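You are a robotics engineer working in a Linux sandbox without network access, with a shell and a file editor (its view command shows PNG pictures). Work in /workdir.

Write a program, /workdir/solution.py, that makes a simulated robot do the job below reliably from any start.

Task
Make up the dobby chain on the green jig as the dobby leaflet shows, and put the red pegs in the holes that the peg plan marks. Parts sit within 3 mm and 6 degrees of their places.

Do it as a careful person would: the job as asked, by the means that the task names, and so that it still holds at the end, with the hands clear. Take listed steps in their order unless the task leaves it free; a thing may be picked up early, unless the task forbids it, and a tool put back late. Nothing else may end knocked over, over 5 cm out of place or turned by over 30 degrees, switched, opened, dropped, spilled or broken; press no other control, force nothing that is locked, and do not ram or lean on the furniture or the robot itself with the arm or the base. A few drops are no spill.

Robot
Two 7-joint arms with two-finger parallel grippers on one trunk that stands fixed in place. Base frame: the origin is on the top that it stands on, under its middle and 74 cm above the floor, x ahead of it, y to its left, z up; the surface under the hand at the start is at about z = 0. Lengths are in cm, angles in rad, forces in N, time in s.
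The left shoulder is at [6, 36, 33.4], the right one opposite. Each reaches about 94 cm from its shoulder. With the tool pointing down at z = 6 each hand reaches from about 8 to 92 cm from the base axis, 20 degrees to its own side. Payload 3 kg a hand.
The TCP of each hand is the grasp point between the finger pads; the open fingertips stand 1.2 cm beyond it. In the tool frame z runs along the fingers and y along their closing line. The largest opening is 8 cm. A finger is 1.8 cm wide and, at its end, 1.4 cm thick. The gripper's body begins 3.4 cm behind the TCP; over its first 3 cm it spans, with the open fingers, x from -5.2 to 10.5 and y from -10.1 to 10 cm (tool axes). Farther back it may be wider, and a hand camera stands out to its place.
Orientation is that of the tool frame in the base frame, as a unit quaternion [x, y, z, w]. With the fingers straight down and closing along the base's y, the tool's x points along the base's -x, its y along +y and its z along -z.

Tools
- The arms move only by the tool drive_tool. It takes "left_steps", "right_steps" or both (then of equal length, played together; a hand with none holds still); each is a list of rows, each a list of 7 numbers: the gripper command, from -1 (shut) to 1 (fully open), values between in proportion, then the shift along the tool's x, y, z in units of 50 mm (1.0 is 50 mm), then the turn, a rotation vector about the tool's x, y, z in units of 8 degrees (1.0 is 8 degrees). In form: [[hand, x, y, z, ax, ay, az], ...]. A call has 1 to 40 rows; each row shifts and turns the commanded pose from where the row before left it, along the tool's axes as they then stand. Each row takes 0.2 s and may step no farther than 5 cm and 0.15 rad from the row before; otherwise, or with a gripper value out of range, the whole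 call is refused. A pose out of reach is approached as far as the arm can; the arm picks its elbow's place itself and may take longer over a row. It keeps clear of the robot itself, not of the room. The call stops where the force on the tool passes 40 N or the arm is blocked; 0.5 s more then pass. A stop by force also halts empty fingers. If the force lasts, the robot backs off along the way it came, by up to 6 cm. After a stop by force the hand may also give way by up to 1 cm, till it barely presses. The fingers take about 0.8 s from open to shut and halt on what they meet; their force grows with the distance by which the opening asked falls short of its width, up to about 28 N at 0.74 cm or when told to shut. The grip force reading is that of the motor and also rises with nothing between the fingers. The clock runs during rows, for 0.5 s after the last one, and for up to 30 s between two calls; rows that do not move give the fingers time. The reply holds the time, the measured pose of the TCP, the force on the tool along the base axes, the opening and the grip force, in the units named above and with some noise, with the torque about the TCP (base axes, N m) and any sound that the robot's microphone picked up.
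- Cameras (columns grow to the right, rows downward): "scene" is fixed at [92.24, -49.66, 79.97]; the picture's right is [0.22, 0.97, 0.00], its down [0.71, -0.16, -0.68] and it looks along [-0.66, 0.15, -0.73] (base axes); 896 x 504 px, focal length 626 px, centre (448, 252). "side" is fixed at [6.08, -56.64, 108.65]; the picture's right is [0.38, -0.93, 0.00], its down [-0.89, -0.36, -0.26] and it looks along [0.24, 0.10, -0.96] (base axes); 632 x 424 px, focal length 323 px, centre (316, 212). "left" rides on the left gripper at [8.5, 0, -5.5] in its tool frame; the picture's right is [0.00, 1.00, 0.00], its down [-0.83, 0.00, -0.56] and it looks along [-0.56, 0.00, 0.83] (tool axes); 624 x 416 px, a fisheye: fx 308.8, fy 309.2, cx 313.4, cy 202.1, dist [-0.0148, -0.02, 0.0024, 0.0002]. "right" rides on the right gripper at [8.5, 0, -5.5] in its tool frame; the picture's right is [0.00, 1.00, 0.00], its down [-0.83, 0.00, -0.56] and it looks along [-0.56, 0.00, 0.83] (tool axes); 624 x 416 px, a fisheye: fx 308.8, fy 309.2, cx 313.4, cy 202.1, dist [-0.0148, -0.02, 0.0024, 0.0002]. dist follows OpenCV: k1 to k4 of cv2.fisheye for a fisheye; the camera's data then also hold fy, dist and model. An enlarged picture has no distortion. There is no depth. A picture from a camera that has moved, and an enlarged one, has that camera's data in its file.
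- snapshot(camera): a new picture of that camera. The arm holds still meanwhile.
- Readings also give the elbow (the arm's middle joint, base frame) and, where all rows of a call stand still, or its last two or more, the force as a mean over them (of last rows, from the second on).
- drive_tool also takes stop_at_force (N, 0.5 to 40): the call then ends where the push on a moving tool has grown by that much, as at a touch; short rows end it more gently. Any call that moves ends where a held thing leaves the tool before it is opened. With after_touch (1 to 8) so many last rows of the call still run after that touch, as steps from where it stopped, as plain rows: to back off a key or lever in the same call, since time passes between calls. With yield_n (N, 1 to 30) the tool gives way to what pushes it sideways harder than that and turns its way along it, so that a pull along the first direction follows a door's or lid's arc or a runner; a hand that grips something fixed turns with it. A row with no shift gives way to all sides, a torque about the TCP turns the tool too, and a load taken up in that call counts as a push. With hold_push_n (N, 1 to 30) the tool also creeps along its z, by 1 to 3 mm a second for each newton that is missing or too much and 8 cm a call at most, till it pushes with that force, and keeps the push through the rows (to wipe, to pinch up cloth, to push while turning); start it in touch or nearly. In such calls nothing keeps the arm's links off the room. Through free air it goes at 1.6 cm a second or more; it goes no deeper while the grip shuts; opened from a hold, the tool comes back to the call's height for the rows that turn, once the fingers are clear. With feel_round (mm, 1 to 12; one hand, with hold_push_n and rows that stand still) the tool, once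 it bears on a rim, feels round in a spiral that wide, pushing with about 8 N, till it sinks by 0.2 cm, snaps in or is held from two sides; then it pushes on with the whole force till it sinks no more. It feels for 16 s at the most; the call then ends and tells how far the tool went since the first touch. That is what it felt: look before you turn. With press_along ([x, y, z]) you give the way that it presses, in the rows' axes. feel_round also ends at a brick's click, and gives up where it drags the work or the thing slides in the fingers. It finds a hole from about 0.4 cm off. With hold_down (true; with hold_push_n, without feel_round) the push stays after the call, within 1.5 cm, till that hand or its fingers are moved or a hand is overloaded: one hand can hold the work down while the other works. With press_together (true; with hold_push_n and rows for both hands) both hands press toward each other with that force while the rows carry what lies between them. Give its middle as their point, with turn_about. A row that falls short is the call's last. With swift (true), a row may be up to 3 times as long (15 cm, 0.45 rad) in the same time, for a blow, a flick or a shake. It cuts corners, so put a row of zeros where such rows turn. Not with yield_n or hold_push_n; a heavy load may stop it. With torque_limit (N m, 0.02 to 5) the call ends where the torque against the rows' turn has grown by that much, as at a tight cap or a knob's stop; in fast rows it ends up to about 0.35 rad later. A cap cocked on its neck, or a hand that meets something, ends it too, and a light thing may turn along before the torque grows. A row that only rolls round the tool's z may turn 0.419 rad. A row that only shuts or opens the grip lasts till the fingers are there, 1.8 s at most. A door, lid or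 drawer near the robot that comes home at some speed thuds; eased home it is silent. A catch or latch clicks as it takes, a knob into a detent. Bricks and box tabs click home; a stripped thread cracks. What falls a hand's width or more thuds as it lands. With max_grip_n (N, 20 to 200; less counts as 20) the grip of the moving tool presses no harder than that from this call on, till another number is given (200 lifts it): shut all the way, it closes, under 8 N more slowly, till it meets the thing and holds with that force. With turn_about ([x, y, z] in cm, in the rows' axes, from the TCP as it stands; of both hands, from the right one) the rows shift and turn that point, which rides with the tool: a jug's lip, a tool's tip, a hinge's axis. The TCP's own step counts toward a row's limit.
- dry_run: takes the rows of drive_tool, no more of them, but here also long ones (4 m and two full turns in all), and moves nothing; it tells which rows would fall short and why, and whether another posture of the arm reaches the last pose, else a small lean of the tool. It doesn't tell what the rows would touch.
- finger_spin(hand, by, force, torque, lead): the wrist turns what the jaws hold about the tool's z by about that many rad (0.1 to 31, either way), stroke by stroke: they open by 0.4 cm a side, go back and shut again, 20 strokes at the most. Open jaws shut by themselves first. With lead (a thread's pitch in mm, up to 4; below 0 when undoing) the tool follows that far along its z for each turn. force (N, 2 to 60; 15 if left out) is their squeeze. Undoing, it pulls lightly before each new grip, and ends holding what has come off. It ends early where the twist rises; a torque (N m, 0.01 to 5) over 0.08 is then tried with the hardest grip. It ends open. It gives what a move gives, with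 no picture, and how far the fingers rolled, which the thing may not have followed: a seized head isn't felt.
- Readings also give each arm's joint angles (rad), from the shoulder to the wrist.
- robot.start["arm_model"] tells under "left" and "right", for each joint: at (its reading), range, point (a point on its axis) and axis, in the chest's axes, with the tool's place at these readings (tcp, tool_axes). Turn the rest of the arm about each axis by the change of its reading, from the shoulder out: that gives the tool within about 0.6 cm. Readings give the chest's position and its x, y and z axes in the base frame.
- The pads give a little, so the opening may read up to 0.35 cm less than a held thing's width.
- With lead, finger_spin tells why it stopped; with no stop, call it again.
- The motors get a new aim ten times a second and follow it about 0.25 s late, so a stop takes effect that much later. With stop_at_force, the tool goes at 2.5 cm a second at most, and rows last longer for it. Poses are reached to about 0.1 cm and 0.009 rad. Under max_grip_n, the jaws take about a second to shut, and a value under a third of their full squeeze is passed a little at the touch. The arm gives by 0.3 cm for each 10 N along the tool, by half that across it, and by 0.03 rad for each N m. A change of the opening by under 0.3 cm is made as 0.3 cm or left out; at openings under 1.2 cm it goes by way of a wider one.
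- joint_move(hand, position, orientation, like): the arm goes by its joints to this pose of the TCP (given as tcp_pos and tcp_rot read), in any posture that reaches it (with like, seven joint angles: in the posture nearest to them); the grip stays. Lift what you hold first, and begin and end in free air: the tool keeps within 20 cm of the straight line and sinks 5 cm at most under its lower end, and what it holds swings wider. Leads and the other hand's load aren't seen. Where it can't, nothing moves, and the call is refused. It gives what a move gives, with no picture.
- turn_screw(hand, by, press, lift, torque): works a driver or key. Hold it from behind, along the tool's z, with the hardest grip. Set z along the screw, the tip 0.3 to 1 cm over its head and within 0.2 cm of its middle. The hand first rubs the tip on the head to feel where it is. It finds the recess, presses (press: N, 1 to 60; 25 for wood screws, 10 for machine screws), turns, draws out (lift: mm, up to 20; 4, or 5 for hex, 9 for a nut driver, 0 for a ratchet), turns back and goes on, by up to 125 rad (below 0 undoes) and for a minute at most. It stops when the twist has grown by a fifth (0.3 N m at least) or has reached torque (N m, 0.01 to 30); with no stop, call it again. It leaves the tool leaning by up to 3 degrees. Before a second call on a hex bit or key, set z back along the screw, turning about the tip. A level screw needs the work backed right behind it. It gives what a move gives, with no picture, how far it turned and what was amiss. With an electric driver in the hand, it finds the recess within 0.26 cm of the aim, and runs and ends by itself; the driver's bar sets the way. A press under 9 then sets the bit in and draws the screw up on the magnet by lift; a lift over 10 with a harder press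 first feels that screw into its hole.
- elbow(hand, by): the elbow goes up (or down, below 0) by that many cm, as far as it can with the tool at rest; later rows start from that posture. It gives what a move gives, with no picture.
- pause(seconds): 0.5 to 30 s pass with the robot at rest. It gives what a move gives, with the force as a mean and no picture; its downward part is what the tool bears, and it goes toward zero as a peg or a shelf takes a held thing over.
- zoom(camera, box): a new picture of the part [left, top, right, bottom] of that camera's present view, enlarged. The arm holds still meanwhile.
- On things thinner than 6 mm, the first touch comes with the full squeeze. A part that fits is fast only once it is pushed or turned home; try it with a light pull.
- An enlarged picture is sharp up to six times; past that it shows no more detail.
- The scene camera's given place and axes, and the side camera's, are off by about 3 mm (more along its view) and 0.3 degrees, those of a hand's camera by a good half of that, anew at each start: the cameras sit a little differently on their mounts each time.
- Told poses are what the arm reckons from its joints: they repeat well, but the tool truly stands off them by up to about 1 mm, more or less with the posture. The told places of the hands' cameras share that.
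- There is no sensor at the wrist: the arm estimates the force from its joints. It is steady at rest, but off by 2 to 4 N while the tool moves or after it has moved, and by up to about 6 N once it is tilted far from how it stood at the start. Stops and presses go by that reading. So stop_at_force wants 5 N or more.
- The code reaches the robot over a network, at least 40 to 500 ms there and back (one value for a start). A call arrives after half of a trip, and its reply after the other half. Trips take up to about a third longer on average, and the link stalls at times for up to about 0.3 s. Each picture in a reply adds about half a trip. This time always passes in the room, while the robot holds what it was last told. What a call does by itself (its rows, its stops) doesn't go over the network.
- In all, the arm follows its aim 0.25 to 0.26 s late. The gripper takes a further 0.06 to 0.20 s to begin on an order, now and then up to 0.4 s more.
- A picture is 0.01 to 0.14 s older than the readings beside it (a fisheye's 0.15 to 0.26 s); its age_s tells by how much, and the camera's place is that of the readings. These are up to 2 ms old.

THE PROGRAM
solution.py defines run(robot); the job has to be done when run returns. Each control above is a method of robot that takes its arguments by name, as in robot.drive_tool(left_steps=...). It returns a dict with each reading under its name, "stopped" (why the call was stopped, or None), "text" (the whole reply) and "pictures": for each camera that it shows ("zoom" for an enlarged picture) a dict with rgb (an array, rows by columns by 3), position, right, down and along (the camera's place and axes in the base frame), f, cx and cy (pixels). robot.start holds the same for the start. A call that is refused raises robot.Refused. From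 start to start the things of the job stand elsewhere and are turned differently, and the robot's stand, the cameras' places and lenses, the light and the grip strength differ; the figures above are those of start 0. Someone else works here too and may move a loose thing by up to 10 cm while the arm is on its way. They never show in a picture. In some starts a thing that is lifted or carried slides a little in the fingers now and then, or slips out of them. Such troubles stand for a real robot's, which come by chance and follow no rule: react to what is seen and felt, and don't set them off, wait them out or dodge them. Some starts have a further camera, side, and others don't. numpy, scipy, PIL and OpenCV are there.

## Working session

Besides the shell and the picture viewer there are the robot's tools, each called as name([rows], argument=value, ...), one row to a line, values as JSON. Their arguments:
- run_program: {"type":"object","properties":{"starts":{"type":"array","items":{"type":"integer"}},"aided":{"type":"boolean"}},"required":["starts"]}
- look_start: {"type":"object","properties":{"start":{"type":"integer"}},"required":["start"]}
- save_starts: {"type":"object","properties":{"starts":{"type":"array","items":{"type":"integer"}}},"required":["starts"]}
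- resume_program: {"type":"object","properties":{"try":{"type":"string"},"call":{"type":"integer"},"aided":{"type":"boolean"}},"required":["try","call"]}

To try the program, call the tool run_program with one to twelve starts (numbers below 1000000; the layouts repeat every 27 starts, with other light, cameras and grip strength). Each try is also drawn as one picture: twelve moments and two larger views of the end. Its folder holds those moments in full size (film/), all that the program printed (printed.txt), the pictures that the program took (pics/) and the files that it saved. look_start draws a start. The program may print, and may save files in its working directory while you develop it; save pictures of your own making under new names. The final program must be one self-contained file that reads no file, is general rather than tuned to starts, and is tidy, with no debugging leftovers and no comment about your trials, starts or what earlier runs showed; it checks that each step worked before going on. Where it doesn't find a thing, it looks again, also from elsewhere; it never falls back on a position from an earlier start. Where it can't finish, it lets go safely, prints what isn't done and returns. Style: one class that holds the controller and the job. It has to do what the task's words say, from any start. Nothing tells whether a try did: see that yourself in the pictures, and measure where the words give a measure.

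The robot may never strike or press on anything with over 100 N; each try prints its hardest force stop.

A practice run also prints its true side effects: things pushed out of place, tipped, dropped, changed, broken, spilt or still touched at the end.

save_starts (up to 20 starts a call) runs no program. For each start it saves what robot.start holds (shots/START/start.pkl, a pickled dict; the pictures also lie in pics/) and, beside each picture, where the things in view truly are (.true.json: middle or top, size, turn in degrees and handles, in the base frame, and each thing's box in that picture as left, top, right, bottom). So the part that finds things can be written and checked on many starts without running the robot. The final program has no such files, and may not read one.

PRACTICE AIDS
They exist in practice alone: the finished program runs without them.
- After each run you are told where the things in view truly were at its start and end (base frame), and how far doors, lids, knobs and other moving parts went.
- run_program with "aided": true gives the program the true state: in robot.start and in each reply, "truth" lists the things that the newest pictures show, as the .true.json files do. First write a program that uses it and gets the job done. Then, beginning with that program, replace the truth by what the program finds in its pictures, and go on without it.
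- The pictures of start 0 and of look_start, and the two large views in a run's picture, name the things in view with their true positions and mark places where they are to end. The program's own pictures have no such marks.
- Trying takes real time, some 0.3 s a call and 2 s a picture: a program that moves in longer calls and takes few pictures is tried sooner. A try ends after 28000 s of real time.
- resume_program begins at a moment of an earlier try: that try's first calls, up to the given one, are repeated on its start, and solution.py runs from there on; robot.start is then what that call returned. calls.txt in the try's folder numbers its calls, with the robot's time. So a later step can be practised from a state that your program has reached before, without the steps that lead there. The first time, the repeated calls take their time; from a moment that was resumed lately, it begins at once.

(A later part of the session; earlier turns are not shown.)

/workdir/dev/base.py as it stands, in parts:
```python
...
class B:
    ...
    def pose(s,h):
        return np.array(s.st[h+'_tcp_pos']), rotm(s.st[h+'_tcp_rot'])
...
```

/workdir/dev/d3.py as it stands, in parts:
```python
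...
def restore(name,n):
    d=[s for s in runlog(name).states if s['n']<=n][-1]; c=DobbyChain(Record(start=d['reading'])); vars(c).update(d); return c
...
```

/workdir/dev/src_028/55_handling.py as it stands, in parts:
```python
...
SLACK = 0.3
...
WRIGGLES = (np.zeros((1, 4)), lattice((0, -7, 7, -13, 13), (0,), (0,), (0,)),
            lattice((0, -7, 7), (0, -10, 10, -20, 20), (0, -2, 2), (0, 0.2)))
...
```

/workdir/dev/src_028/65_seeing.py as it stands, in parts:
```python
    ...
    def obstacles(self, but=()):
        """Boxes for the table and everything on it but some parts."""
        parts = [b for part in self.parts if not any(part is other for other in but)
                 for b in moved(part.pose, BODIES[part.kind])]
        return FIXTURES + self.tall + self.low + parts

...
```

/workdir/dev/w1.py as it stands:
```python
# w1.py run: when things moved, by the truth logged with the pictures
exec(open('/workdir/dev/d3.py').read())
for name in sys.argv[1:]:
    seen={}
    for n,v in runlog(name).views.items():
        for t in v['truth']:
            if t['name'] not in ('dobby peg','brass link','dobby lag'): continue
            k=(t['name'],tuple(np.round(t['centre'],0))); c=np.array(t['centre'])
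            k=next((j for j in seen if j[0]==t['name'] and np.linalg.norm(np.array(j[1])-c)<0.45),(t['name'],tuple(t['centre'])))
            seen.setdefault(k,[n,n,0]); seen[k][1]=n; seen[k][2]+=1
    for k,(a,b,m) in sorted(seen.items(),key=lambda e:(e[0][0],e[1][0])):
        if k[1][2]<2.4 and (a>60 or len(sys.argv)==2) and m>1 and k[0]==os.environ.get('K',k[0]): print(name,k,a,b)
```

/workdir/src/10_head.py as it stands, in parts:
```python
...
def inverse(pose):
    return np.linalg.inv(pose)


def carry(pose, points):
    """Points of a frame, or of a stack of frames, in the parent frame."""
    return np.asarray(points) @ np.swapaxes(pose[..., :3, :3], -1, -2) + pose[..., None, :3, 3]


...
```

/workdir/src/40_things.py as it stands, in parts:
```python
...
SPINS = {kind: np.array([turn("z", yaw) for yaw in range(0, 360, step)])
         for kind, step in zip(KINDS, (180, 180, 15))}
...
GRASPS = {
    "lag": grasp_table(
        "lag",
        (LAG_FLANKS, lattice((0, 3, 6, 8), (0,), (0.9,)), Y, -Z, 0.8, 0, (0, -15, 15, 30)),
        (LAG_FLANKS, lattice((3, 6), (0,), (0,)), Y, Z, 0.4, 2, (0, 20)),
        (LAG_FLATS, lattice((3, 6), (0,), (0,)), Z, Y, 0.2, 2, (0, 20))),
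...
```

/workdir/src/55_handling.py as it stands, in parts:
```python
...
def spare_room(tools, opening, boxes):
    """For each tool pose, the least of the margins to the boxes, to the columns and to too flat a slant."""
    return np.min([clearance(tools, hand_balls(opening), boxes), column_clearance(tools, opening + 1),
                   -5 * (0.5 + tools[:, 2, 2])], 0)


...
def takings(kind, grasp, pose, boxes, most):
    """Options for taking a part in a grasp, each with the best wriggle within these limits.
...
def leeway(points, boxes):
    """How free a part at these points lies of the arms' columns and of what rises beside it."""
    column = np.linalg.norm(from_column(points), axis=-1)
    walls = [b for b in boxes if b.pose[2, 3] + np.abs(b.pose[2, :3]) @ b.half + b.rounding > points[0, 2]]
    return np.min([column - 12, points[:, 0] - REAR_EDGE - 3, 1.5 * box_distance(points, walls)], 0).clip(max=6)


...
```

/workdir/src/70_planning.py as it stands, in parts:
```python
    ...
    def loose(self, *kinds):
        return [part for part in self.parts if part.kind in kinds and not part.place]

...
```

```bash
cd /workdir && cat src/65_seeing.py src/50_finding.py
```

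```text
    # ------------------------------------------------------------ looking

    def raw_picture(self, hand, point=None, radius=None):
        """A picture from a hand at rest, enlarged to this radius round a point if one is given."""
        self.call("pause", seconds=0.5)
        if point is None:
            self.lens[hand] = self.call("snapshot", camera=hand)["pictures"][hand]
            return make_view(self.lens[hand])
        lens, camera = make_view(self.lens[hand]), self.tool(hand) @ CAMERA_MOUNT
        lens.origin, lens.axes = camera[:3, 3], camera[:3, :3].T
        size = np.array(lens.rgb.shape[1::-1])
        half = np.clip(lens.focal[0] * radius / np.linalg.norm(point - lens.origin), 52, 170)
        centre = np.clip(project(lens, point), half + 1, size - half - 1)
        corners = np.r_[centre - half, centre + half].round().astype(int).tolist()
        return make_view(self.call("zoom", camera=hand, box=corners)["pictures"]["zoom"])

    def develop(self, hand, view, tool):
        view.origin = view.origin - tool[:3, :3] @ self.camera_error[hand]
        view.smooth = cv2.GaussianBlur(view.rgb.astype(np.float32), (0, 0), 0.7)
        view.maps = colour_maps(view.rgb, self.cast[hand])
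        view.blocks = hand_blocks(tool, self.width(hand))
        view.balls = np.vstack([whole_arm(OTHER[hand], self.posture(OTHER[hand])),
                                whole_arm(hand, self.posture(hand))[:24]])
        return view

    def picture(self, hand, point=None, radius=None):
        view = self.raw_picture(hand, point, radius)
        return self.develop(hand, view, self.tool(hand))

    def face(self, point, distance, leans=(0, 15, 30), sides=range(0, 360, 45), hands=None):
        """Point the camera of whichever hand gets there easily at a spot; returns that hand."""
        point = np.array(point, float)
        tools = camera_poses(point, distance, leans, sides)
        for some, hand in product((tools[:5], tools[5:]), hands or (self.active, OTHER[self.active])):
            for tool in some:
                for posture in self.free_postures(hand, tool, COARSE_HAND)[:1]:
                    arms = np.vstack([whole_arm(OTHER[hand], PARKED), whole_arm(hand, posture)[:len(ARM_BALLS)]])
                    blind = hidden((tool @ CAMERA_MOUNT)[:3, 3], point[None], FIXTURES[1:], arms)[0]
                    if awkwardness(posture)[0] < 2.5 and not blind and self.reach(hand, posture):
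                        self.open_wide(hand)
                        return hand
        return None

    def views_of(self, *aims):
        """Pictures for aims of a point, a distance, an enlargement's radius and perhaps leans and sides."""
        views = []
        for point, distance, radius, *bearing in aims:
            hand = self.face(point, distance, *bearing)
            if hand:
                views.append(self.picture(hand, np.array(point) if radius else None, radius))
        return views

    def calibrate(self, hand):
        """Learn a camera's colour cast from the table and its place from the finger pads."""
        shots = []
        for x, y in ((26, 0), (26, -12), (30, -24)):
            if self.face(carry(MIRROR[hand], [(x, y, 0)])[0], 36, hands=[hand]):
                shots.append((self.raw_picture(hand), self.tool(hand)))
        if not shots:
            raise RuntimeError(f"the {hand} camera can't be brought over the table")
        self.cast[hand] = np.median([table_hue(view.rgb) for view, _ in shots], 0)
        for view, tool in shots:
            self.develop(hand, view, tool)
            view.origin, view.axes = carry(inverse(tool), [view.origin])[0], view.axes @ tool[:3, :3]
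            view.blocks = view.balls = ()
        pads = fit([view for view, _ in shots], np.eye(4), PADS, (0.3, 0.3, 0.3, 0, 0, 0), (0.6, 0.25, 0.12))
        if pads.quality > 0.35:
            self.camera_error[hand] = pads.pose[:3, 3]

    def locate_jig(self):
        for y in (-22, 10, -45):
            rough = find_jig(self.views_of(((30, y, 0), 60, None)))
            if rough is not None:
                top = rough[:3, 3] + (0, 0, 1.8)
                views = self.views_of((top, 30, None), (top, 30, 15))
                found = fit(views, rough, MODELS["jig"], (1, 1, 0, 0, 0, 3), (1.5, 0.5, 0.2))
                if found.quality > 0.35:
                    return found.pose
        raise RuntimeError("the green jig was not found")

    def read_plan(self, plan):
        middle = carry(plan, PLAN_MARKS).mean(0)
        front = np.degrees(np.arctan2(plan[1, 0], plan[0, 0])) + 180
        for distance, side in ((34, 0), (40, 15), (30, -15)):
            for view in self.views_of((middle, distance, 14, (50, 40, 30), (front + side, front - 20, front + 20))):
                found = fit([view], plan, MODELS["plan"], (0.5, 0.5, 0, 0, 0, 2), (1.0, 0.4))
                marks = read_marks(view, found.pose)
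                if marks is not None:
                    return marks
        raise RuntimeError("the peg plan could not be read")

    def obstacles(self, but=()):
        """Boxes for the table and everything on it but some parts."""
        parts = [b for part in self.parts if not any(part is other for other in but)
                 for b in moved(part.pose, BODIES[part.kind])]
        return FIXTURES + self.tall + self.low + parts

    def supports(self):
        lags = [b for part in self.parts if part.kind == "lag" for b in moved(part.pose, [box(np.eye(4), LAG_HALF)])
                if abs(part.pose[2, 2]) > 0.9]
        return [b for b in self.low if b.half[:2].min() > 1.05] + lags

    def blind_spot_views(self, views, xs, ys):
        """Further pictures, of what these views leave unseen within some limits."""
        grid = chart(views, xs, ys, 1.0, FIXTURES[1:] + self.tall)
        blind = (sum(grid.weights) < 0.5) & (box_distance(grid.points + (0, 0, 2), FIXTURES[1:] + self.tall) > 1)
        more = []
        for _ in range(10):
            if not blind.any():
                break
            spot = grid.points.reshape(-1, 3)[np.argmax(blind * ndimage.uniform_filter(1.0 * blind, 7))]
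            blind &= np.linalg.norm(grid.points - spot, axis=-1) > 5
            for view in self.views_of((spot + (0, 0, 1), 32, None, (0, 15, 30, 42))):
                blind &= chart([view], xs, ys, 1.0, FIXTURES[1:] + self.tall).weights[0] < 0.3
                more.append(view)
        return more

    def survey(self, margin):
        """Look over the table, so much beyond the usual, and list the parts on it and in the chain."""
        x, y = self.jig[:2, 3]
        spots = carry(self.jig, np.c_[SURVEY_SPOTS, np.zeros(len(SURVEY_SPOTS))])
        spots[:, :2] += self.random.uniform(-3, 3, 2)
        views = self.views_of(*[(spot, 34, None) for spot in spots])
        cards = find_cards(views, self.jig)
        if len(cards) == len(CARD_SIZES):
            self.tall = [b for name, pose in cards.items() for b in moved(pose, BODIES[name])] + neighbours(y)
        xs, ys = (max(x - 31 - margin, REAR_EDGE), x + 19 + margin), (y - 53 - margin, y + 46 + margin)
        views += self.blind_spot_views(views, xs, ys)
        self.low = moved(self.jig, BODIES["jig"])
        self.low += [b for pose in find_racks(views, self.jig) for b in moved(pose, BODIES["rack"])]
        if not self.places:
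            if "plan" not in cards:
                raise RuntimeError("the peg plan was not found")
            self.places = chain_places(self.jig, self.read_plan(cards["plan"]))
        spares = self.take_stock(views, (REAR_EDGE, xs[1] + 10), np.add(ys, (-4, 6)))
        for part in [part for part in self.parts if not part.certain]:
            self.inspect(part)
        for part in spares:
            if sum(other.certain for other in self.loose(part.kind)) < len(self.open_places(part.kind)):
                self.parts.append(part)
                self.inspect(part)

    def take_stock(self, views, xs, ys):
        """List the parts that these views show within some limits; returns the next best guesses."""
        known, self.parts, spares = [part for part in self.parts if part.certain], [], []
        for kind in KINDS:
            places = [place for place in self.places if place.kind == kind]
            boxes, supports = self.obstacles()[1:], self.supports()
            grid = chart(views, xs, ys, 0.3 if kind == "lag" else 0.2, boxes, supports)
            label = moved(self.jig, [block((-11.4, -8.6), (-10.5, 10.5), (-1, 3))] if kind == "link" else [])
            poses = [place.pose for place in places] + resting_poses(grid, kind, len(places) + 10, label)
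            reaches = (1.5, 0.7, 0.3) if kind == "lag" else (0.7, 0.3)
            matches = [match(facing(views, pose, boxes), kind, pose, (0.5, 0.5, 0.15, 0, 0, 8), reaches, boxes)
                       for pose in poses]
            for found in matches:
                found.part = next((part for part in known if part.kind == kind and unmoved(part, found.pose)), None)
                found.quality *= 1.5 if found.part else 1
            for rank, found in enumerate(distinct(kind, matches, len(places) + 2, 0.22)):
                plain = (kind != "link" and found.quality > 0.45 and found.pose[2, 2] > 0.9
                         and lowest(kind, found.pose) < 0.3)
                part = found.part or Record(kind=kind, pose=settled(kind, found.pose, supports), place=None, certain=plain)
                (self.parts if rank < len(places) else spares).append(part)
        return spares

    def inspect(self, part, stray=2.0):
        """Look closely, from three sides, at how a part lies; forget it if it isn't there within stray."""
        kind, (x, y, z) = part.kind, part.pose[:3, 3]
        distance, radius = (30, 11 + stray) if kind == "lag" else (22, 2 + stray)
        views = self.views_of(*[((x, y, z), distance, radius, *bearing) for bearing in (
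            ((0, 15, 30),), ((32, 20), (90, 45, 135)), ((32, 20), (-90, -45, -135)))])
        boxes = self.obstacles(but=[part])[1:]
        span = radius + 1
        supports = [b for b in self.supports() if not np.allclose(b.pose, part.pose)]
        grid = chart(views, (x - span, x + span), (y - span, y + span), 0.2, boxes, supports)
        poses = [part.pose] + [pose for pose in resting_poses(grid, kind, 2) if np.hypot(*pose[:2, 3] - (x, y)) < stray]
        level = [match(views, kind, pose, (0.5, 0.5, 0.1, 0, 0, 12), (1.0, 0.6, 0.4), boxes) for pose in poses]
        askew = [match(views, kind, found.pose, (0.5, 0.5, 0.5, 15, 15, 12), (1.0, 0.6, 0.4), boxes) for found in level]
        for found in askew:
            propped = clearance(found.pose, PART_BALLS[kind], boxes) < 0.3 and lowest(kind, found.pose) > -0.3
            found.quality *= 0.85 * propped
        best = distinct(kind, level + askew, 1, 0.3)
        if not best:
            self.forget(part)
            return
        part.pose, part.certain = settled(kind, best[0].pose, supports), best[0].quality > 0.4
        part.place = next((place for place in self.open_places(kind) if sits_in(place, part.pose)), None)

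    def forget(self, part):
        self.parts = [other for other in self.parts if other is not part]

    def open_places(self, kind):
        return [place for place in self.places
                if place.kind == kind and not any(part.place is place for part in self.parts)]

# ---------------------------------------------------------------- finding things in pictures

def outline(view, pose, model, boxes):
    """Points along a model's visible contours, their outward normals and their pieces."""
    points, normals, owners, first = [], [], [], None
    for number, part in enumerate(model):
        corners = carry(pose, part.corners)
        if part.normal is not None and unit(view.origin - corners[0]) @ pose[:3, :3] @ part.normal < 0.2:
            continue
        cone = ConvexHull(np.vstack([view.origin, corners]), qhull_options="QJ")
        rim = (cone.simplices == 0).any(1)
        if not rim.any():
            continue
        start, end = corners[np.sort(cone.simplices[rim])[:, 1:].T - 1]
        lengths = np.linalg.norm(np.cross(end - start, unit(start - view.origin)), axis=1) + 1e-9
        reached = np.cumsum(lengths)
        along = np.arange(part.spacing / 2, reached[-1], part.spacing)
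        edge = np.searchsorted(reached, along)
        spots = end[edge] + (start - end)[edge] * ((reached[edge] - along) / lengths[edge])[:, None]
        outward = cone.equations[rim, :3]
        free = np.ones(len(spots), bool)
        if first is None:
            first = outward
        elif part.normal is None:
            free = ((spots - view.origin) @ first.T).max(1) > 0.06
        points.append(spots[free])
        normals.append(outward[edge][free])
        owners.append(np.full(free.sum(), number))
    if not points:
        return np.zeros((0, 3)), np.zeros((0, 3)), np.zeros(0, int)
    points, normals, owners = (np.concatenate(values) for values in (points, normals, owners))
    seen = visible(view, points, boxes)
    return points[seen], normals[seen], owners[seen]


def edges_near(view, points, normals, colours, reach):
    """The offsets and strengths of the best few edges along each normal, and their tolerance."""
    pixel = np.linalg.norm(points - view.origin, axis=1) / view.focal[0]
    span = np.maximum(reach / 12, 1.2 * pixel)
    step = np.maximum(reach / 24, span / 3)
    steps = np.arange(-24, 25)
    offsets = steps * step[:, None]
    centre = project(view, points)
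    rate = (project(view, points + 0.01 * normals) - centre) / 0.01

    def profile(image, gap, rows=slice(None)):
        places = (offsets + gap * span[:, None])[rows]
        return sample(image, centre[rows, None] + places[..., None] * rate[rows, None])

    inner, outer = profile(view.smooth, -1), profile(view.smooth, 1)
    change = np.linalg.norm(inner - outer, axis=-1) / (inner.mean((1, 2))[:, None] + 40)
    change = ndimage.gaussian_filter1d(change, 1.0, axis=1)
    agreement = np.zeros_like(change)
    for colour in set(colours):
        rows = colours == colour
        agreement[rows] = profile(view.maps[colour], -2, rows) - profile(view.maps[colour], 2, rows)
    strength = change / (change + 0.2) * (0.2 + 0.8 * ramp(agreement, 0, 0.4))
    before, here, after = change[:, :-2], change[:, 1:-1], change[:, 2:]
    peaks = (here >= before) & (here > after) & (np.abs(offsets[:, 1:-1]) < reach + span[:, None])
    places = offsets[:, 1:-1] + step[:, None] * (before - after) / (2 * (before + after) - 4 * here - 1e-9)
    strength = np.where(peaks, strength[:, 1:-1], 0)
    best = np.argsort(-strength, axis=1)[:, :4]
    return (np.take_along_axis(np.where(peaks, places, 0), best, 1), np.take_along_axis(strength, best, 1),
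            np.maximum(span, reach / 6))


def fit(views, pose, model, freedom, reaches, boxes=(), axes=np.eye(3)):
    """Shift and turn a model, about its origin, till its contours lie on edges in the pictures.

    freedom gives the doubt in each of three shifts (cm) and three turns (degrees) along the
    columns of axes; edges are sought within each of the reaches in turn. Returns the pose, the
    mean match of the contour points from 0 to 1 and their number.
    """
    scale = np.array(freedom) * np.r_[1, 1, 1, np.full(3, np.pi / 180)]
    basis = (np.kron(np.eye(2), axes) * scale)[:, scale > 0]
    random = np.random.default_rng(0)
    total = np.zeros(basis.shape[1])
    names = np.array([part.colour for part in model])
    quality = count = 0
    for reach in reaches:
        found = []
        for view in views:
            points, normals, owners = outline(view, pose, model, boxes)
            if len(points):
                rates = np.c_[normals, np.cross(points - pose[:3, 3], normals)] @ basis
                found.append((rates, *edges_near(view, points, normals, names[owners], reach)))
        if not found:
            return Record(pose=pose, quality=0.0, count=0)
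        rates, places, strengths, tolerance = (np.concatenate(values) for values in zip(*found))
        count, rows = len(rates), np.arange(len(rates))
        trials = random.normal(size=(40, len(total))) * np.minimum(1, 0.4 * reach / (rates.std(0) + 1e-9))
        trials[0] = 0
        for width in (3, 2, 1.4, 1, 1, 1):
            misses = places - (trials @ rates.T)[..., None]
            closeness = 1 / (1 + (misses / (width * tolerance[:, None])) ** 2)
            chosen = (strengths * closeness).argmax(2)
            near = np.take_along_axis(closeness, chosen[..., None], 2)[..., 0]
            match = strengths[rows, chosen] * near
            weights = match * near / (width * tolerance) ** 2
            normal = (weights[:, None] * rates.T) @ rates + 0.5 * np.eye(len(total))
            pull = (weights * places[rows, chosen]) @ rates - 0.5 * total
            trials = np.linalg.solve(normal, pull[..., None])[..., 0]
        best = np.argmax(match.sum(1) - 0.5 * ((trials + total) ** 2).sum(1))
        total, quality = total + trials[best], match[best].mean()
        way = basis @ trials[best]
        pose = shift(*way[:3]) @ pose
        pose[:3, :3] = Rotation.from_rotvec(way[3:]).as_matrix() @ pose[:3, :3]
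    return Record(pose=pose, quality=quality, count=count)


def ground_height(points, supports):
    """The height of the highest support under each point."""
    height = np.zeros(points.shape[:-1])
    for b in supports:
        local = (points - b.pose[:3, 3]) @ b.pose[:3, :3]
        over = np.all(np.abs(local[..., :2]) < b.half[:2], -1)
        height[over] = np.maximum(height[over], b.pose[2, 3] + b.half[2])
    return height


def chart(views, xs, ys, cell, boxes=(), supports=()):
    """A grid over the table, with the weight that each view has in each cell."""
    x, y = np.meshgrid(np.arange(*xs, cell), np.arange(*ys, cell), indexing="ij")
    points = np.stack([x, y, 0 * x], -1)
    points[..., 2] = ground_height(points, supports)
    stride = max(1, int(0.6 / cell))
    coarse = points[::stride, ::stride] + (0, 0, 1.2)
    weights = []
    for view in views:
        steep = ramp(-unit(coarse - view.origin)[..., 2], 0.45, 1.0)
        weight = cv2.erode((steep * visible(view, coarse, boxes)).astype(np.float32), np.ones((3, 3)))
        weights.append(np.kron(weight, np.ones((stride, stride), np.float32))[:len(x), :x.shape[1]])
    return Record(points=points, cell=cell, views=views, weights=weights)


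def sweep(grid, colour, height):
    """How much each cell, at this height over its ground, has the colour in the views that see it."""
    total = np.zeros(grid.points.shape[:2], np.float32)
    for view, weight in zip(grid.views, grid.weights):
        if weight.any():
            part = ndimage.find_objects((weight > 0).astype(int))[0]
            pixels = project(view, grid.points[part] + (0, 0, height))
            total[part] += weight[part] * sample(view.maps[colour], pixels)
    return total / np.maximum(sum(grid.weights), 0.1)


def patches(grid, image, size, rim, yaws, least, most, open_back=False):
    """Poses of the best rectangles of this size that are filled in the image and have an empty rim."""
    half = int((np.hypot(*size) / 2 + 1.5 * rim) / grid.cell)
    x, y = np.mgrid[-half:half + 1, -half:half + 1] * grid.cell
    scores = []
    for yaw in np.radians(yaws):
        along, across = x * np.cos(yaw) + y * np.sin(yaw), y * np.cos(yaw) - x * np.sin(yaw)
        outside = np.maximum(np.abs(along) - size[0] / 2, np.abs(across) - size[1] / 2)
        inside = ramp(outside, grid.cell / 2, -grid.cell / 2)
        around = (outside > rim / 3) & (outside < rim * 4 / 3) & ~(open_back & (along > size[0] / 2))
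        scores.append(cv2.filter2D(image, -1, inside / inside.sum() - around / around.sum(),
                                   borderType=cv2.BORDER_CONSTANT))
    best, yaw = np.max(scores, 0), np.array(yaws)[np.argmax(scores, 0)]
    poses = []
    while len(poses) < most and best.max() > least:
        cell = np.unravel_index(best.argmax(), best.shape)
        poses.append(shift(*grid.points[cell]) @ turn("z", yaw[cell]))
        local = (grid.points - poses[-1][:3, 3]) @ poses[-1][:3, :3]
        best[np.all(np.abs(local[..., :2]) < np.array(size) * 0.6 + 0.5, -1)] = 0
    return poses


def colour_share(views, kind, pose, boxes):
    """How much the middle of a part in this pose shows the part's colour."""
    corners = MODELS[kind][0].corners
    points = carry(pose, (corners + corners.mean(0)) / 2)
    shares = [sample(view.maps[COLOURS[kind]], project(view, points)[None])[0, visible(view, points, boxes)]
              for view in views]
    return np.concatenate(shares + [[0.0]]).mean()


def pin_evidence(views, pose, boxes):
    """Along a link's pins, the number of points that stand out as a streak less those that don't."""
    points = carry(pose, lattice((-1.5, 1.5), (0,), np.linspace(-0.9, -0.05, 6)))
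    body = moved(pose, [block((-1.9, 1.9), (-0.6, 0.6), (0.2, 1.1))])
    evidence = 0.0
    for view in views:
        seen = points[visible(view, points, [*boxes, *body])]
        if len(seen):
            across = unit(np.cross(seen - view.origin, pose[:3, 2] + 0.05 * pose[:3, 0]))
            spots = seen[:, None] + across[:, None] * np.array([-0.36, 0.36, -0.11, 0, 0.11])[:, None]
            colours = np.log(sample(view.smooth, project(view, spots)) + 20)
            colours -= 0.6 * colours.mean(-1, keepdims=True)
            streak = ((colours[:, 2:] - colours[:, :1]) * (colours[:, 2:] - colours[:, 1:2])).sum(-1).max(1)
            evidence += (2 * ramp(np.sqrt(np.maximum(streak, 0)), 0.1, 0.4) - 1).sum()
    return evidence


def match(views, kind, pose, freedom, reaches, boxes, axes=np.eye(3)):
    """Fit a part; its quality counts the colour, and a link's pins, as well as the contours."""
    if kind == "peg":
        freedom = np.array(freedom) * np.r_[1, 1, 1, np.abs(pose[:3, 2] @ axes) < 0.9]
    found = fit(views, pose, MODELS[kind], freedom, reaches, boxes, axes)
    found.quality *= ramp(colour_share(views, kind, found.pose, boxes), 0, 0.7) * ramp(found.count, 0, 20)
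    if kind == "link":
        lead = pin_evidence(views, found.pose, boxes) - pin_evidence(views, found.pose @ LINK_FLIP, boxes)
        found.quality *= np.interp(lead, (-5, -1.5, 20), (0.3, 1, 1.2))
    return found


def held_part(view, tool, load):
    """The pose of a part in the fingers, or None where the picture doesn't make it out.

    The pose that is believed stands unless it fits badly and one in which the part has slid fits well.
    """
    def best_of(poses):
        return max((match([view], kind, pose, (0.4, 0.1, 0.4, play, 8, play), (0.8, 0.4, 0.2), (), axes)
                    for pose in poses), key=lambda found: found.quality)

    kind, play, axes, believed = load.kind, 4 * (load.width > 3), tool[:3, :3], tool @ inverse(load.pose)
    firm = match([view], kind, believed, (0.2, 0.08, 0.1, play, 3, play), (0.4, 0.25, 0.2), (), axes)
    if firm.quality < (0.55 if kind == "lag" else 0.33):
        swung = best_of(tool @ shift(z=0.7) @ turn("y", pitch) @ shift(z=-0.7) @ inverse(load.pose)
                        for pitch in (0, -45, -20, 20, 45)).pose
        slid = best_of([swung, *(pose @ alike for pose in (believed, swung) for alike in LOOK_ALIKES[kind])])
        if slid.quality > max(0.43, firm.quality + 0.13):
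            return slid.pose
    return firm.pose if firm.quality > 0.22 else None


def facing(views, pose, boxes):
    """The views that look down on a spot."""
    point = pose[None, :3, 3] + (0, 0, 0.8)
    return [view for view in views if unit(view.origin - point)[0, 2] > 0.5 and visible(view, point, boxes)[0]]


def resting_poses(grid, kind, most, blank=()):
    """Poses in which parts of this kind may rest where the grid shows their colour."""
    poses = []
    for height, size, rests in RESTS[kind]:
        image = sweep(grid, COLOURS[kind], height) * (box_distance(grid.points, blank) > 0)
        yaws = range(0, 180, 180 if size[0] == size[1] else 3 if kind == "lag" else 15)
        for spot in patches(grid, image, size, 0.6, yaws, 0.2, most):
            poses += [spot @ rest for rest in rests if lowest(kind, spot @ rest) > -0.1]
    return poses


def distinct(kind, matches, most, least):
    """The best matches that don't overlap; a part counts as upright unless another way fits better."""
    kept = []
    for found in sorted(matches, key=lambda m: -m.quality * (1.4 if kind == "lag" and m.pose[2, 2] > 0.9 else 1)):
        middle = carry(found.pose, MODELS[kind][0].corners).mean(0, keepdims=True)
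        taken = [b for other in kept for b in moved(other.pose, BODIES[kind])]
        if found.quality > least and len(kept) < most and box_distance(middle, taken)[0] > 0.5:
            kept.append(found)
    return kept


def find_jig(views):
    grid = chart(views, (0, 60), (-80, 50), 0.5)
    spots = patches(grid, sweep(grid, "green", 1.8), (20.5, 24.4), 3, range(-12, 13, 6), 0.4, 1)
    return spots[0] @ shift(0.85) if spots else None


def find_cards(views, jig):
    """The leaflet and the peg plan, by the lower edges of their faces."""
    x, y = jig[:2, 3]
    grid = chart(views, (x + 10, x + 42), (y - 54, y + 46), 0.4, FIXTURES[1:])
    pale, cards = sweep(grid, "pale", 0.3), {}
    for name, (_, wide) in CARD_SIZES.items():
        for spot in patches(grid, pale, (3, wide), 2, range(-36, 37, 3), 0.2, 1, open_back=True):
            found = fit(views, spot @ shift(-1.5), MODELS[name], (1.5, 1.5, 0, 0, 0, 5), (2.5, 1.0, 0.4), FIXTURES[1:])
            if found.quality > 0.35:
                cards[name] = found.pose
                pale[np.abs(carry(inverse(found.pose), grid.points)[..., 1]) < wide / 2 + 1] = 0
    return cards


def find_racks(views, jig):
    x, y = jig[:2, 3]
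    grid = chart(views, (x - 28, x + 28), (y - 54, y + 20), 0.4, FIXTURES[1:])
    spots = patches(grid, sweep(grid, "brown", 2.3), (21, 7.9), 1.2, range(0, 180, 5), 0.3, 2)
    return [fit(views, spot, MODELS["rack"], (1, 1, 0, 0, 0, 4), (1.0, 0.4), FIXTURES[1:]).pose for spot in spots]


def read_marks(view, plan):
    """Which holes the plan marks, by row and column, or None unless every mark is plain to see."""
    points = carry(plan, PLAN_MARKS[:, None] + ring(0.7, 0) @ CARD_FACE[:3, :3].T)
    red = sample(view.maps["red"], project(view, points)).mean(1)
    if visible(view, points).all() and np.all(np.abs(red - 0.5) > 0.25) and red.max() > 0.5:
        return red.reshape(4, 6) > 0.5
    return None


def settled(kind, pose, supports):
    """A measured pose made exact where it is all but one of the ways to rest on flat ground."""
    ground = ground_height(pose[None, :3, 3], supports)[0]
    for rest in [rest for _, _, rests in RESTS[kind] for rest in rests]:
        spun = pose @ (np.array([turn("z", yaw) for yaw in range(360)]) if kind == "peg" else np.eye(4)[None])
        near = spun[np.argmax(spun[:, 2, :3] @ rest[2, :3])]
        way = near[:3, :3] @ rest[:3, :3].T
        upright = way[2, 2] > np.cos(np.radians(1.5 if kind == "lag" else 6))
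        if upright and abs(pose[2, 3] - ground - rest[2, 3]) < 0.35 and ground + lowest(kind, rest) > -0.1:
            exact = turn("z", np.degrees(np.arctan2(way[1, 0], way[0, 0]))) @ rest
            exact[:3, 3] = *pose[:2, 3], ground + rest[2, 3]
            return exact
    return shift(z=max(0.0, -lowest(kind, pose))) @ pose


# Spots round the jig over which the table is surveyed.
SURVEY_SPOTS = ((0, 0), (12, -16), (12, -41), (-14, -42), (-16, -17), (-16, 8), (-12, 32), (10, 34), (12, 9))
```

```bash
cd /workdir && cat dev/p7.py dev/d3.py dev/dbg.py dev/mkres.py dev/ev.sh dev/short.py; sed -n 215,233p src/20_robot.py
```

```text
# p7.py RUN:n ... : pick plans for loose parts at a logged state
exec(open('/workdir/dev/d3.py').read())
import time
def show(st): return st and f"{st.hand} w{st.grasp.width:.2f} pitch{st.grasp.pitch} gap{st.gap:.2f} cost{st.cost:.1f} open{st.opening:.2f} price{st.price:.1f} tool{st.tool[:3,3].round(1)} z{st.tool[:3,2].round(2)}"
if __name__=='__main__':
  for a in sys.argv[1:]:
    name,n=a.split(':'); c=restore(name,int(n))
    for p in c.loose(*KINDS):
        if leeway(p.pose[None,:3,3]*(1,1,0)+(0,0,.4),c.obstacles(but=c.parts)[1:])[0]>2: continue
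        t=time.time()
        for way in WAYS:
            c.known={}
            st=c.plan_pick(p,way,c.obstacles(but=[p])) if c.open_places(p.kind) else None
            if st: break
        print(a,p.kind,p.pose[:3,3].round(1),round(p.pose[2,2]),way,show(st),f'{time.time()-t:.1f}s',flush=True)
exec(open('/workdir/dev/data.py').read())
exec(''.join(open(f).read() for f in sorted(glob.glob('/workdir/src/[6-8]*.py'))))
_C={}
def runlog(name):
    if name not in _C:
        f=open(f'/workdir/runs/{name}/views.pkl','rb'); L=Record(views={},fits=[],states=[])
        while True:
            try: k,d=pickle.load(f)
            except Exception: break
            if k=='view': L.views[d['n']]=d
            elif k=='fit': L.fits.append(Record(**d))
            else: L.states.append(d)
        _C[name]=L
    return _C[name]
def view(name,n):
    v=Record(**runlog(name).views[n]); v.rgb=np.ascontiguousarray(cv2.imdecode(v.jpg,1)[...,::-1])
    v.smooth=cv2.GaussianBlur(v.rgb.astype(np.float32),(0,0),0.7); v.maps=colour_maps(v.rgb,v.cast)
    v.blocks=hand_blocks(v.tool,v.width)
    return v
def restore(name,n):
    d=[s for s in runlog(name).states if s['n']<=n][-1]; c=DobbyChain(Record(start=d['reading'])); vars(c).update(d); return c
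def draw(v,pose,model,im=None,col=(0,255,255),sc=1,boxes=()):
    if im is None: im=cv2.resize(v.rgb,None,fx=sc,fy=sc,interpolation=cv2.INTER_CUBIC)
    P,N,O=outline(v,pose,model,boxes)
    for a,b in (project(v,P)+.5)*sc-.5: cv2.circle(im,(int(round(a*8)),int(round(b*8))),8,col,-1,cv2.LINE_AA,3)
    return im
def model_of(n): return LAG_TOP if n=='top' else PADS if n=='pads' else MODELS[n]
def crop(im,c,r):
    im=cv2.copyMakeBorder(im,r,r,r,r,cv2.BORDER_CONSTANT); x,y=np.clip(np.round(c).astype(int),0,np.array(im.shape[1::-1])-2*r); return im[y:y+2*r,x:x+2*r]


# ================================================================ development add-on
import pickle, time, traceback
np.set_printoptions(precision=2, suppress=True, linewidth=200)
DBG = Record(n=0, out=None, views=None, truth={}, me=None, shots=0, deep=0, stops=[])


def log(*a):
    print(f"[{DBG.n}]", *a, file=DBG.out, flush=True)


def brief(pose):
    return f"{pose[:3, 3]} z{pose[:3, 2]} yaw{np.degrees(np.arctan2(pose[1, 0], pose[0, 0])):.1f}"


_call = DobbyChain.call
def call(self, control, **arguments):
    DBG.n += 1
    try:
        r = _call(self, control, **arguments)
    except self.robot.Refused as e:
        log("!! refused", control, e, np.array(arguments.get("like", [])), self.posture(arguments.get("hand", "right"))); raise
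    hand = arguments.get("hand") or arguments.get("camera") or ("left" if "left_steps" in arguments else "right")
    if control in ("drive_tool", "joint_move"):
        extra = {k: v for k, v in arguments.items() if k in ("stop_at_force", "feel_round")}
        log("   ", control[:5], hand, len(arguments.get(hand + "_steps", [])), extra or "", np.array(r[hand + "_tcp_pos"]), "w", r[hand + "_width"],
            "F", np.array(r[hand + "_contact_force"]), "t", r["time"], r["stopped"] or "")
        if "short" in r["text"]:
            log("!! short", r["text"][r["text"].index("short") - 40:][:200])
        if r["stopped"] and not extra:
            DBG.stops.append((DBG.n, r["stopped"][:50]))
    if control in ("zoom", "snapshot"):
        DBG.truth = r.get("truth", [])
    return r
DobbyChain.call = call

_develop = DobbyChain.develop
def develop(self, hand, view, tool):
    view = _develop(self, hand, view, tool)
    view.n = DBG.n
    d = {k: v for k, v in vars(view).items() if k not in ("maps", "smooth", "rgb")}
    d.update(hand=hand, tool=tool, cast=self.cast[hand], truth=DBG.truth, width=self.width(hand), error=self.camera_error[hand], load=self.load[hand],
             jpg=cv2.imencode(".jpg", view.rgb[..., ::-1], [cv2.IMWRITE_JPEG_QUALITY, 96, cv2.IMWRITE_JPEG_SAMPLING_FACTOR, cv2.IMWRITE_JPEG_SAMPLING_FACTOR_444])[1])
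    pickle.dump(("view", d), DBG.views); DBG.views.flush()
    return view
DobbyChain.develop = develop

NAMES = {"lag": "dobby lag", "link": "brass link", "peg": "dobby peg"}
def versus(kind, pose):
    near = [t for t in DBG.truth if t["name"] == NAMES[kind] and np.linalg.norm(np.array(t["centre"]) - pose[:3, 3]) < 2]
    t = min(near, key=lambda t: np.linalg.norm(np.array(t["centre"]) - pose[:3, 3]), default=None)
    return "" if t is None else f"| err {pose[:3, 3] - t['centre']} tyaw {t.get('yaw')} ttilt {t.get('tilt')}"

_fit = fit
def fit(views, pose, model, freedom, reaches, boxes=(), axes=np.eye(3)):
    r = _fit(views, pose, model, freedom, reaches, boxes, axes)
    if not DBG.deep:
        name = next((k for k, m in MODELS.items() if m is model), "top" if model is LAG_TOP else "pads")
        way, spin = difference(pose, r.pose)
        log("  fit", name, f"q{r.quality:.2f} n{r.count} moved", way, np.degrees(spin), versus(name, r.pose) if name in NAMES else "")
        pickle.dump(("fit", dict(n=DBG.n, views=[getattr(v, "n", -1) for v in views], name=name, pose=pose, freedom=freedom, reaches=reaches, boxes=boxes, axes=axes, result=r.pose)), DBG.views)
    return r

def wrap(name, before=None, after=None, deep=False):
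    inner = getattr(DobbyChain, name)
    def outer(self, *a, **k):
        log(name, before(self, *a) if before else "")
        t = time.process_time(); DBG.deep += deep
        try:
            r = inner(self, *a, **k)
        except RuntimeError as e:
            log("!!", name, e); raise
        finally:
            DBG.deep -= deep
        if after:
            log(name, f"done {time.process_time() - t:.1f}s", after(self, r, *a))
        return r
    setattr(DobbyChain, name, outer)

def keep(self):
    pickle.dump(("state", dict(n=DBG.n, **{k: getattr(self, k) for k in ("jig", "tall", "low", "parts", "places", "load", "active", "cast", "camera_error")},
                               reading={k: v for k, v in self.reading.items() if k != "pictures"})), DBG.views); DBG.views.flush()
    return ""

def listing(self, *a):
    keep(self)
    return "".join(f"\n      {p.kind} {brief(p.pose)} {'SEATED' if p.place else ''}" for p in self.parts)

def plan(st):
    return f"{st.hand} w{st.grasp.width} pitch{np.degrees(np.arccos(np.clip(-st.grasp.pose[2, 2], -1, 1))):.0f} gap{st.gap:.2f} tool {brief(st.tool)}"

wrap("calibrate", lambda s, h: h, lambda s, r, h: f"{s.cast[h]} {s.camera_error[h]}")
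wrap("locate_jig", None, lambda s, r: brief(r))
wrap("read_plan", None, lambda s, r, p: r.astype(int).tolist())
wrap("blind_spot_views", None, lambda s, r, *a: len(r))
wrap("survey", None, listing, deep=True)
wrap("inspect", lambda s, p, *a: f"{p.kind} {brief(p.pose)}", lambda s, r, p, *a: f"{brief(p.pose)} {'sure' if p.certain else 'UNSURE'} {'' if any(p is o for o in s.parts) else 'GONE'} {versus(p.kind, p.pose)}")
wrap("next_pick", lambda s, k: k + keep(s), lambda s, r, k: r and brief(r[0].pose) + " " + plan(r[1]))
wrap("pick", lambda s, p, st: plan(st))
wrap("gauge", None, lambda s, r, h, *a: f"tool in part {brief(s.load[h].pose)}")
wrap("hand_over", lambda s, *a: keep(s))
wrap("insert", lambda s, h, st: f"{st.place.pose[:3, 3]} {plan(st)}" + keep(s), lambda s, r, *a: r)
wrap("sight", None, lambda s, r, h, p, t: f"target-place {(r - p.pose)[:3, 3]} held-target {(s.held(h) - r)[:3, 3]}")
wrap("rest", lambda s, h, *a: h + keep(s), lambda s, r, h, *a: "")
wrap("dislodge", lambda s, p: f"{p.kind} {brief(p.pose)}" + keep(s), lambda s, r, p: r)
wrap("set_aside", lambda s, p: f"{p.kind} {brief(p.pose)}" + keep(s), lambda s, r, p: r)
wrap("nudge", lambda s, p, st: f"{st.hand} draw {st.draw} cost {st.cost:.1f} tool {brief(st.tool)}", lambda s, r, p, st: brief(p.pose))


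_route = DobbyChain.route
def route(self, hand, goal, margin):
    r = _route(self, hand, goal, margin)
    if r is None:
        log("!! no route", hand, margin, self.posture(hand), goal, self.posture(OTHER[hand])); keep(self)
    return r
DobbyChain.route = route


def run(robot):
    DBG.out, DBG.views = open("dbg.txt", "w"), open("views.pkl", "wb")
    me = DobbyChain(robot)
    try:
        me.work()
    except Exception:
        print(traceback.format_exc()[-900:])
    print("calls", DBG.n, "time", me.reading["time"], "cpu", round(time.process_time()), "stops", DBG.stops[:3], *[f"{k}:{open('dbg.txt').read().count(k)}" for k in ("feel_round", "refused", "no route", "] hand_over", "] nudge done", "] survey done")])
    DBG.out.close(); DBG.views.close()
# mkres.py run n [extra.py]: solution.py that goes on from a logged state (practice only)
exec(open('/workdir/dev/d3.py').read())
name,n=sys.argv[1],int(sys.argv[2])
d=[s for s in runlog(name).states if s['n']<=n][-1]
keep={k:d[k] for k in ('jig','tall','low','parts','places','cast','camera_error')}
import base64
open('/workdir/dev/res.py','w').write(f'''

_init = DobbyChain.__init__
def init(self, robot):
    import base64
    _init(self, robot)
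    vars(self).update(pickle.loads(base64.b64decode({base64.b64encode(pickle.dumps(keep))!r})))
    self.opening = {{h: self.width(h) for h in HANDS}}
DobbyChain.__init__ = init
''')
os.system('cd /workdir; dev/build.sh dev/dbg.py dev/res.py '+' '.join(sys.argv[3:]))
# ev.sh run [from line] [n lines]: the events of a run
grep -E '^\[[0-9]+\] (nudge|inspect done|set_aside done|dislodge|pick [lr]|insert done|rest [lr]|hand_over|survey done|!!)|stopped' runs/$1/dbg.txt | grep -v -E "stop_at_force': 8.*force|!! no route" | sed -E 's/ +/ /g; s/done [0-9.]+s/done/; s/\[ /[/g; s/ \]/]/g' | tail -n +${2:-1} | head -${3:-60} | cut -c1-${4:-150}


_deliver = DobbyChain.deliver
def deliver(self, hand):
    _deliver(self, hand)
    if STOP(self): raise KeyboardInterrupt
DobbyChain.deliver = deliver
STOP = lambda self: True
_run = run
def run(robot):
    try: _run(robot)
    except KeyboardInterrupt: print("stopped early", DBG.n)
    def gap(points, radii, chosen):
        distance = np.linalg.norm(points[:, :, None] - arm[:, None, chosen], axis=-1)
        return (distance - radii[:, None] - ARM_RADIUS[chosen]).min((1, 2))

    wrist = ARM_LINK >= 5
    low_palm = COARSE_HAND[:, 2] > -10
    return np.min([gap(arm[:, wrist], ARM_RADIUS[wrist], ARM_LINK <= 2) - 2.0,
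                   gap(palm, COARSE_HAND[:, 3], SHOULDER | (ARM_LINK == 2)) - 4.0,
                   gap(palm[:, low_palm], COARSE_HAND[low_palm, 3], np.isin(ARM_LINK, (3, 4, 5)))], 0)


def awkwardness(postures):
    """A cost that prefers an upright arm with a straight wrist, away from the joint limits."""
    q = np.atleast_2d(postures)
    return (0.5 * q[:, 2] ** 2 + 0.3 * q[:, 4] ** 2 + 0.1 * q[:, 0] ** 2 + 0.05 * (q[:, 6] + 0.8) ** 2
            + 12 * np.maximum(0, 0.3 - limit_margin(q)) + 3 * np.maximum(0, 0.8 - q[:, 3])
            + 4 * np.maximum(0, 0.1 - q[:, 5]) + 7 * np.maximum(0, -0.85 - q[:, 1]))
```

```bash
cd /workdir && cat > dev/c1.py <<'EOF'
exec(open('/workdir/dev/d3.py').read())
np.set_printoptions(precision=2,suppress=True,linewidth=200)
for a in sys.argv[1:]:
    name,n=a.split(':'); c=restore(name,int(n))
    racks=[b for b in c.low if abs(b.half[0]-10.6)<.1]
    for b in racks: print('rack',b.pose[:3,3],np.degrees(np.arctan2(b.pose[1,0],b.pose[0,0])),b.half)
    for p in c.loose('peg'):
        if leeway(p.pose[None,:3,3]*(1,1,0)+(0,0,.4),c.obstacles(but=c.parts)[1:])[0]>2: continue
        print(a,p.pose[:3,3],p.pose[:3,2])
        for b in racks: print('  in rack frame',carry(inverse(b.pose),[p.pose[:3,3]])[0],p.pose[:3,2]@b.pose[:3,:3])
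        boxes=c.obstacles(but=[p])
        for g in GRASPS['peg']:
            spun=p.pose@SPINS['peg']; spun=spun[(spun@g.pose)[:,2,2]<-0.4]
            if not len(spun): continue
            r=spare_room(spun@g.pose,g.width+SLACK,boxes)
            o=takings('peg',g,p.pose,boxes,WRIGGLES['rest'])
            print('   w%.2f pitch %d pen %.1f best room %.2f options %d'%(g.width,g.pitch,g.penalty,r.max(),len(o)))
EOF
python3 dev/c1.py 028_start30:874 028_start39:428; K='dobby peg' python3 dev/w1.py 028_start30 | tail -5; ls runs/028_start30/ runs/028_start30/film | head -30
```

```text
rack [ 28.56 -21.56   0.68] -0.017221086808601883 [10.6   4.05  1.68]
rack [ 28.48 -10.81   0.68] 177.64375629523727 [10.6   4.05  1.68]
028_start30:874 [ 34.31 -15.63   0.6 ] [-0.98 -0.21  0.  ]
  in rack frame [ 5.75  5.93 -0.08] [-0.98 -0.21  0.  ]
  in rack frame [-6.02  4.58 -0.08] [0.97 0.25 0.  ]
   w1.20 pitch -30 pen 0.9 best room -2.39 options 0
   w1.20 pitch 30 pen 0.9 best room -6.09 options 0
   w1.20 pitch 42 pen 1.7 best room -4.09 options 0
   w1.20 pitch 38 pen 1.9 best room -1.38 options 0
   w1.20 pitch 38 pen 1.9 best room -1.46 options 0
   w1.20 pitch 0 pen 2.0 best room -1.49 options 0
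   w1.20 pitch 0 pen 2.0 best room -1.49 options 0
   w1.20 pitch -15 pen 2.2 best room -1.54 options 0
   w1.20 pitch -15 pen 2.2 best room -1.56 options 0
   w1.20 pitch 49 pen 2.3 best room -3.12 options 0
   w1.20 pitch 20 pen 2.4 best room -1.58 options 0
   w1.20 pitch 20 pen 2.4 best room -1.58 options 0
   w1.20 pitch 46 pen 2.6 best room -1.51 options 0
   w1.20 pitch 46 pen 2.6 best room -1.44 options 0
   w1.20 pitch 54 pen 2.8 best room -3.50 options 0
   w1.20 pitch 40 pen 3.1 best room -4.43 options 0
   w1.20 pitch 54 pen 3.3 best room -1.92 options 0
   w1.20 pitch 54 pen 3.3 best room -1.96 options 0
   w3.60 pitch 0 pen 3.5 best room -1.18 options 0
   w3.60 pitch 0 pen 3.5 best room -1.18 options 0
   w1.20 pitch 40 pen 3.6 best room -1.54 options 0
   w1.20 pitch 40 pen 3.6 best room -1.56 options 0
   w3.60 pitch 20 pen 3.9 best room -0.98 options 0
   w3.60 pitch 20 pen 3.9 best room -1.30 options 0
   w1.20 pitch 50 pen 4.4 best room -1.63 options 0
   w1.20 pitch 50 pen 4.4 best room -1.84 options 0
   w3.60 pitch 40 pen 5.1 best room -0.70 options 0
   w3.60 pitch 40 pen 5.1 best room -1.09 options 0
   w3.60 pitch 50 pen 5.9 best room -0.64 options 0
   w3.60 pitch 50 pen 5.9 best room -1.25 options 0
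   w0.70 pitch 0 pen 6.0 best room -1.43 options 0
   w0.70 pitch 0 pen 6.0 best room -1.43 options 0
   w0.70 pitch -15 pen 6.2 best room -2.06 options 0
   w0.70 pitch -15 pen 6.2 best room -1.61 options 0
   w0.70 pitch -20 pen 6.4 best room -2.84 options 0
   w0.70 pitch -20 pen 6.4 best room -1.59 options 0
   w0.70 pitch 40 pen 7.6 best room -1.59 options 0
   w0.70 pitch 40 pen 7.6 best room -1.62 options 0
rack [ 33.44 -19.9    0.68] 0.23260251001708443 [10.6   4.05  1.68]
rack [ 33.45 -31.57   0.67] 0.14617606576608208 [10.6   4.05  1.68]
028_start39:428 [ 36.86 -10.86   0.6 ] [ 1.   -0.01  0.  ]
  in rack frame [ 3.45  9.02 -0.08] [ 1.   -0.02  0.  ]
  in rack frame [ 3.46 20.7  -0.07] [ 1.   -0.02  0.  ]
   w1.20 pitch -30 pen 0.9 best room -2.52 options 0
   w1.20 pitch 30 pen 0.9 best room -6.09 options 0
   w1.20 pitch 42 pen 1.7 best room -4.09 options 0
   w1.20 pitch 38 pen 1.9 best room -1.29 options 0
   w1.20 pitch 38 pen 1.9 best room -1.29 options 0
   w1.20 pitch 0 pen 2.0 best room -1.07 options 0
   w1.20 pitch 0 pen 2.0 best room -1.07 options 0
   w1.20 pitch -15 pen 2.2 best room -1.07 options 0
   w1.20 pitch -15 pen 2.2 best room -1.07 options 0
   w1.20 pitch 49 pen 2.3 best room -2.87 options 0
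   w1.20 pitch 20 pen 2.4 best room -1.07 options 0
   w1.20 pitch 20 pen 2.4 best room -1.07 options 0
   w1.20 pitch 46 pen 2.6 best room -1.23 options 0
   w1.20 pitch 46 pen 2.6 best room -1.54 options 0
   w1.20 pitch 54 pen 2.8 best room -1.98 options 0
   w1.20 pitch 40 pen 3.1 best room -4.43 options 0
   w1.20 pitch 54 pen 3.3 best room -1.35 options 0
   w1.20 pitch 54 pen 3.3 best room -1.57 options 0
   w3.60 pitch 0 pen 3.5 best room -0.47 options 0
   w3.60 pitch 0 pen 3.5 best room -0.47 options 0
   w1.20 pitch 40 pen 3.6 best room -1.27 options 0
   w1.20 pitch 40 pen 3.6 best room -1.27 options 0
   w3.60 pitch 20 pen 3.9 best room -0.47 options 0
   w3.60 pitch 20 pen 3.9 best room -0.41 options 0
   w1.20 pitch 50 pen 4.4 best room -1.29 options 0
   w1.20 pitch 50 pen 4.4 best room -1.57 options 0
   w3.60 pitch 40 pen 5.1 best room -0.78 options 0
   w3.60 pitch 40 pen 5.1 best room -0.40 options 0
   w3.60 pitch 50 pen 5.9 best room -0.64 options 0
   w3.60 pitch 50 pen 5.9 best room -0.46 options 0
   w0.70 pitch 0 pen 6.0 best room -1.14 options 0
   w0.70 pitch 0 pen 6.0 best room -1.14 options 0
   w0.70 pitch -15 pen 6.2 best room -1.14 options 0
   w0.70 pitch -15 pen 6.2 best room -1.14 options 0
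   w0.70 pitch -20 pen 6.4 best room -1.14 options 0
   w0.70 pitch -20 pen 6.4 best room -1.14 options 0
   w0.70 pitch 40 pen 7.6 best room -1.30 options 0
   w0.70 pitch 40 pen 7.6 best room -1.27 options 0
028_start30 ('dobby peg', (43.2, 20.7, 1.8)) 13 748
028_start30 ('dobby peg', (32.6, -3.9, 1.8)) 13 668
028_start30 ('dobby peg', (10.3, -20.4, 1.8)) 13 807
028_start30 ('dobby peg', (40.9, 15.1, 0.6)) 13 833
028_start30 ('dobby peg', (16.3, 11.1, 1.8)) 13 775
runs/028_start30/:
calls.txt
dbg.txt
film
film.png
pics
printed.txt
solution.py
views.pkl

runs/028_start30/film:
00_0s.png
01_44s.png
02_99s.png
03_196s.png
04_300s.png
05_459s.png
06_708s.png
07_883s.png
08_1087s.png
09_1345s.png
10_1665s.png
11_1981s.png
```

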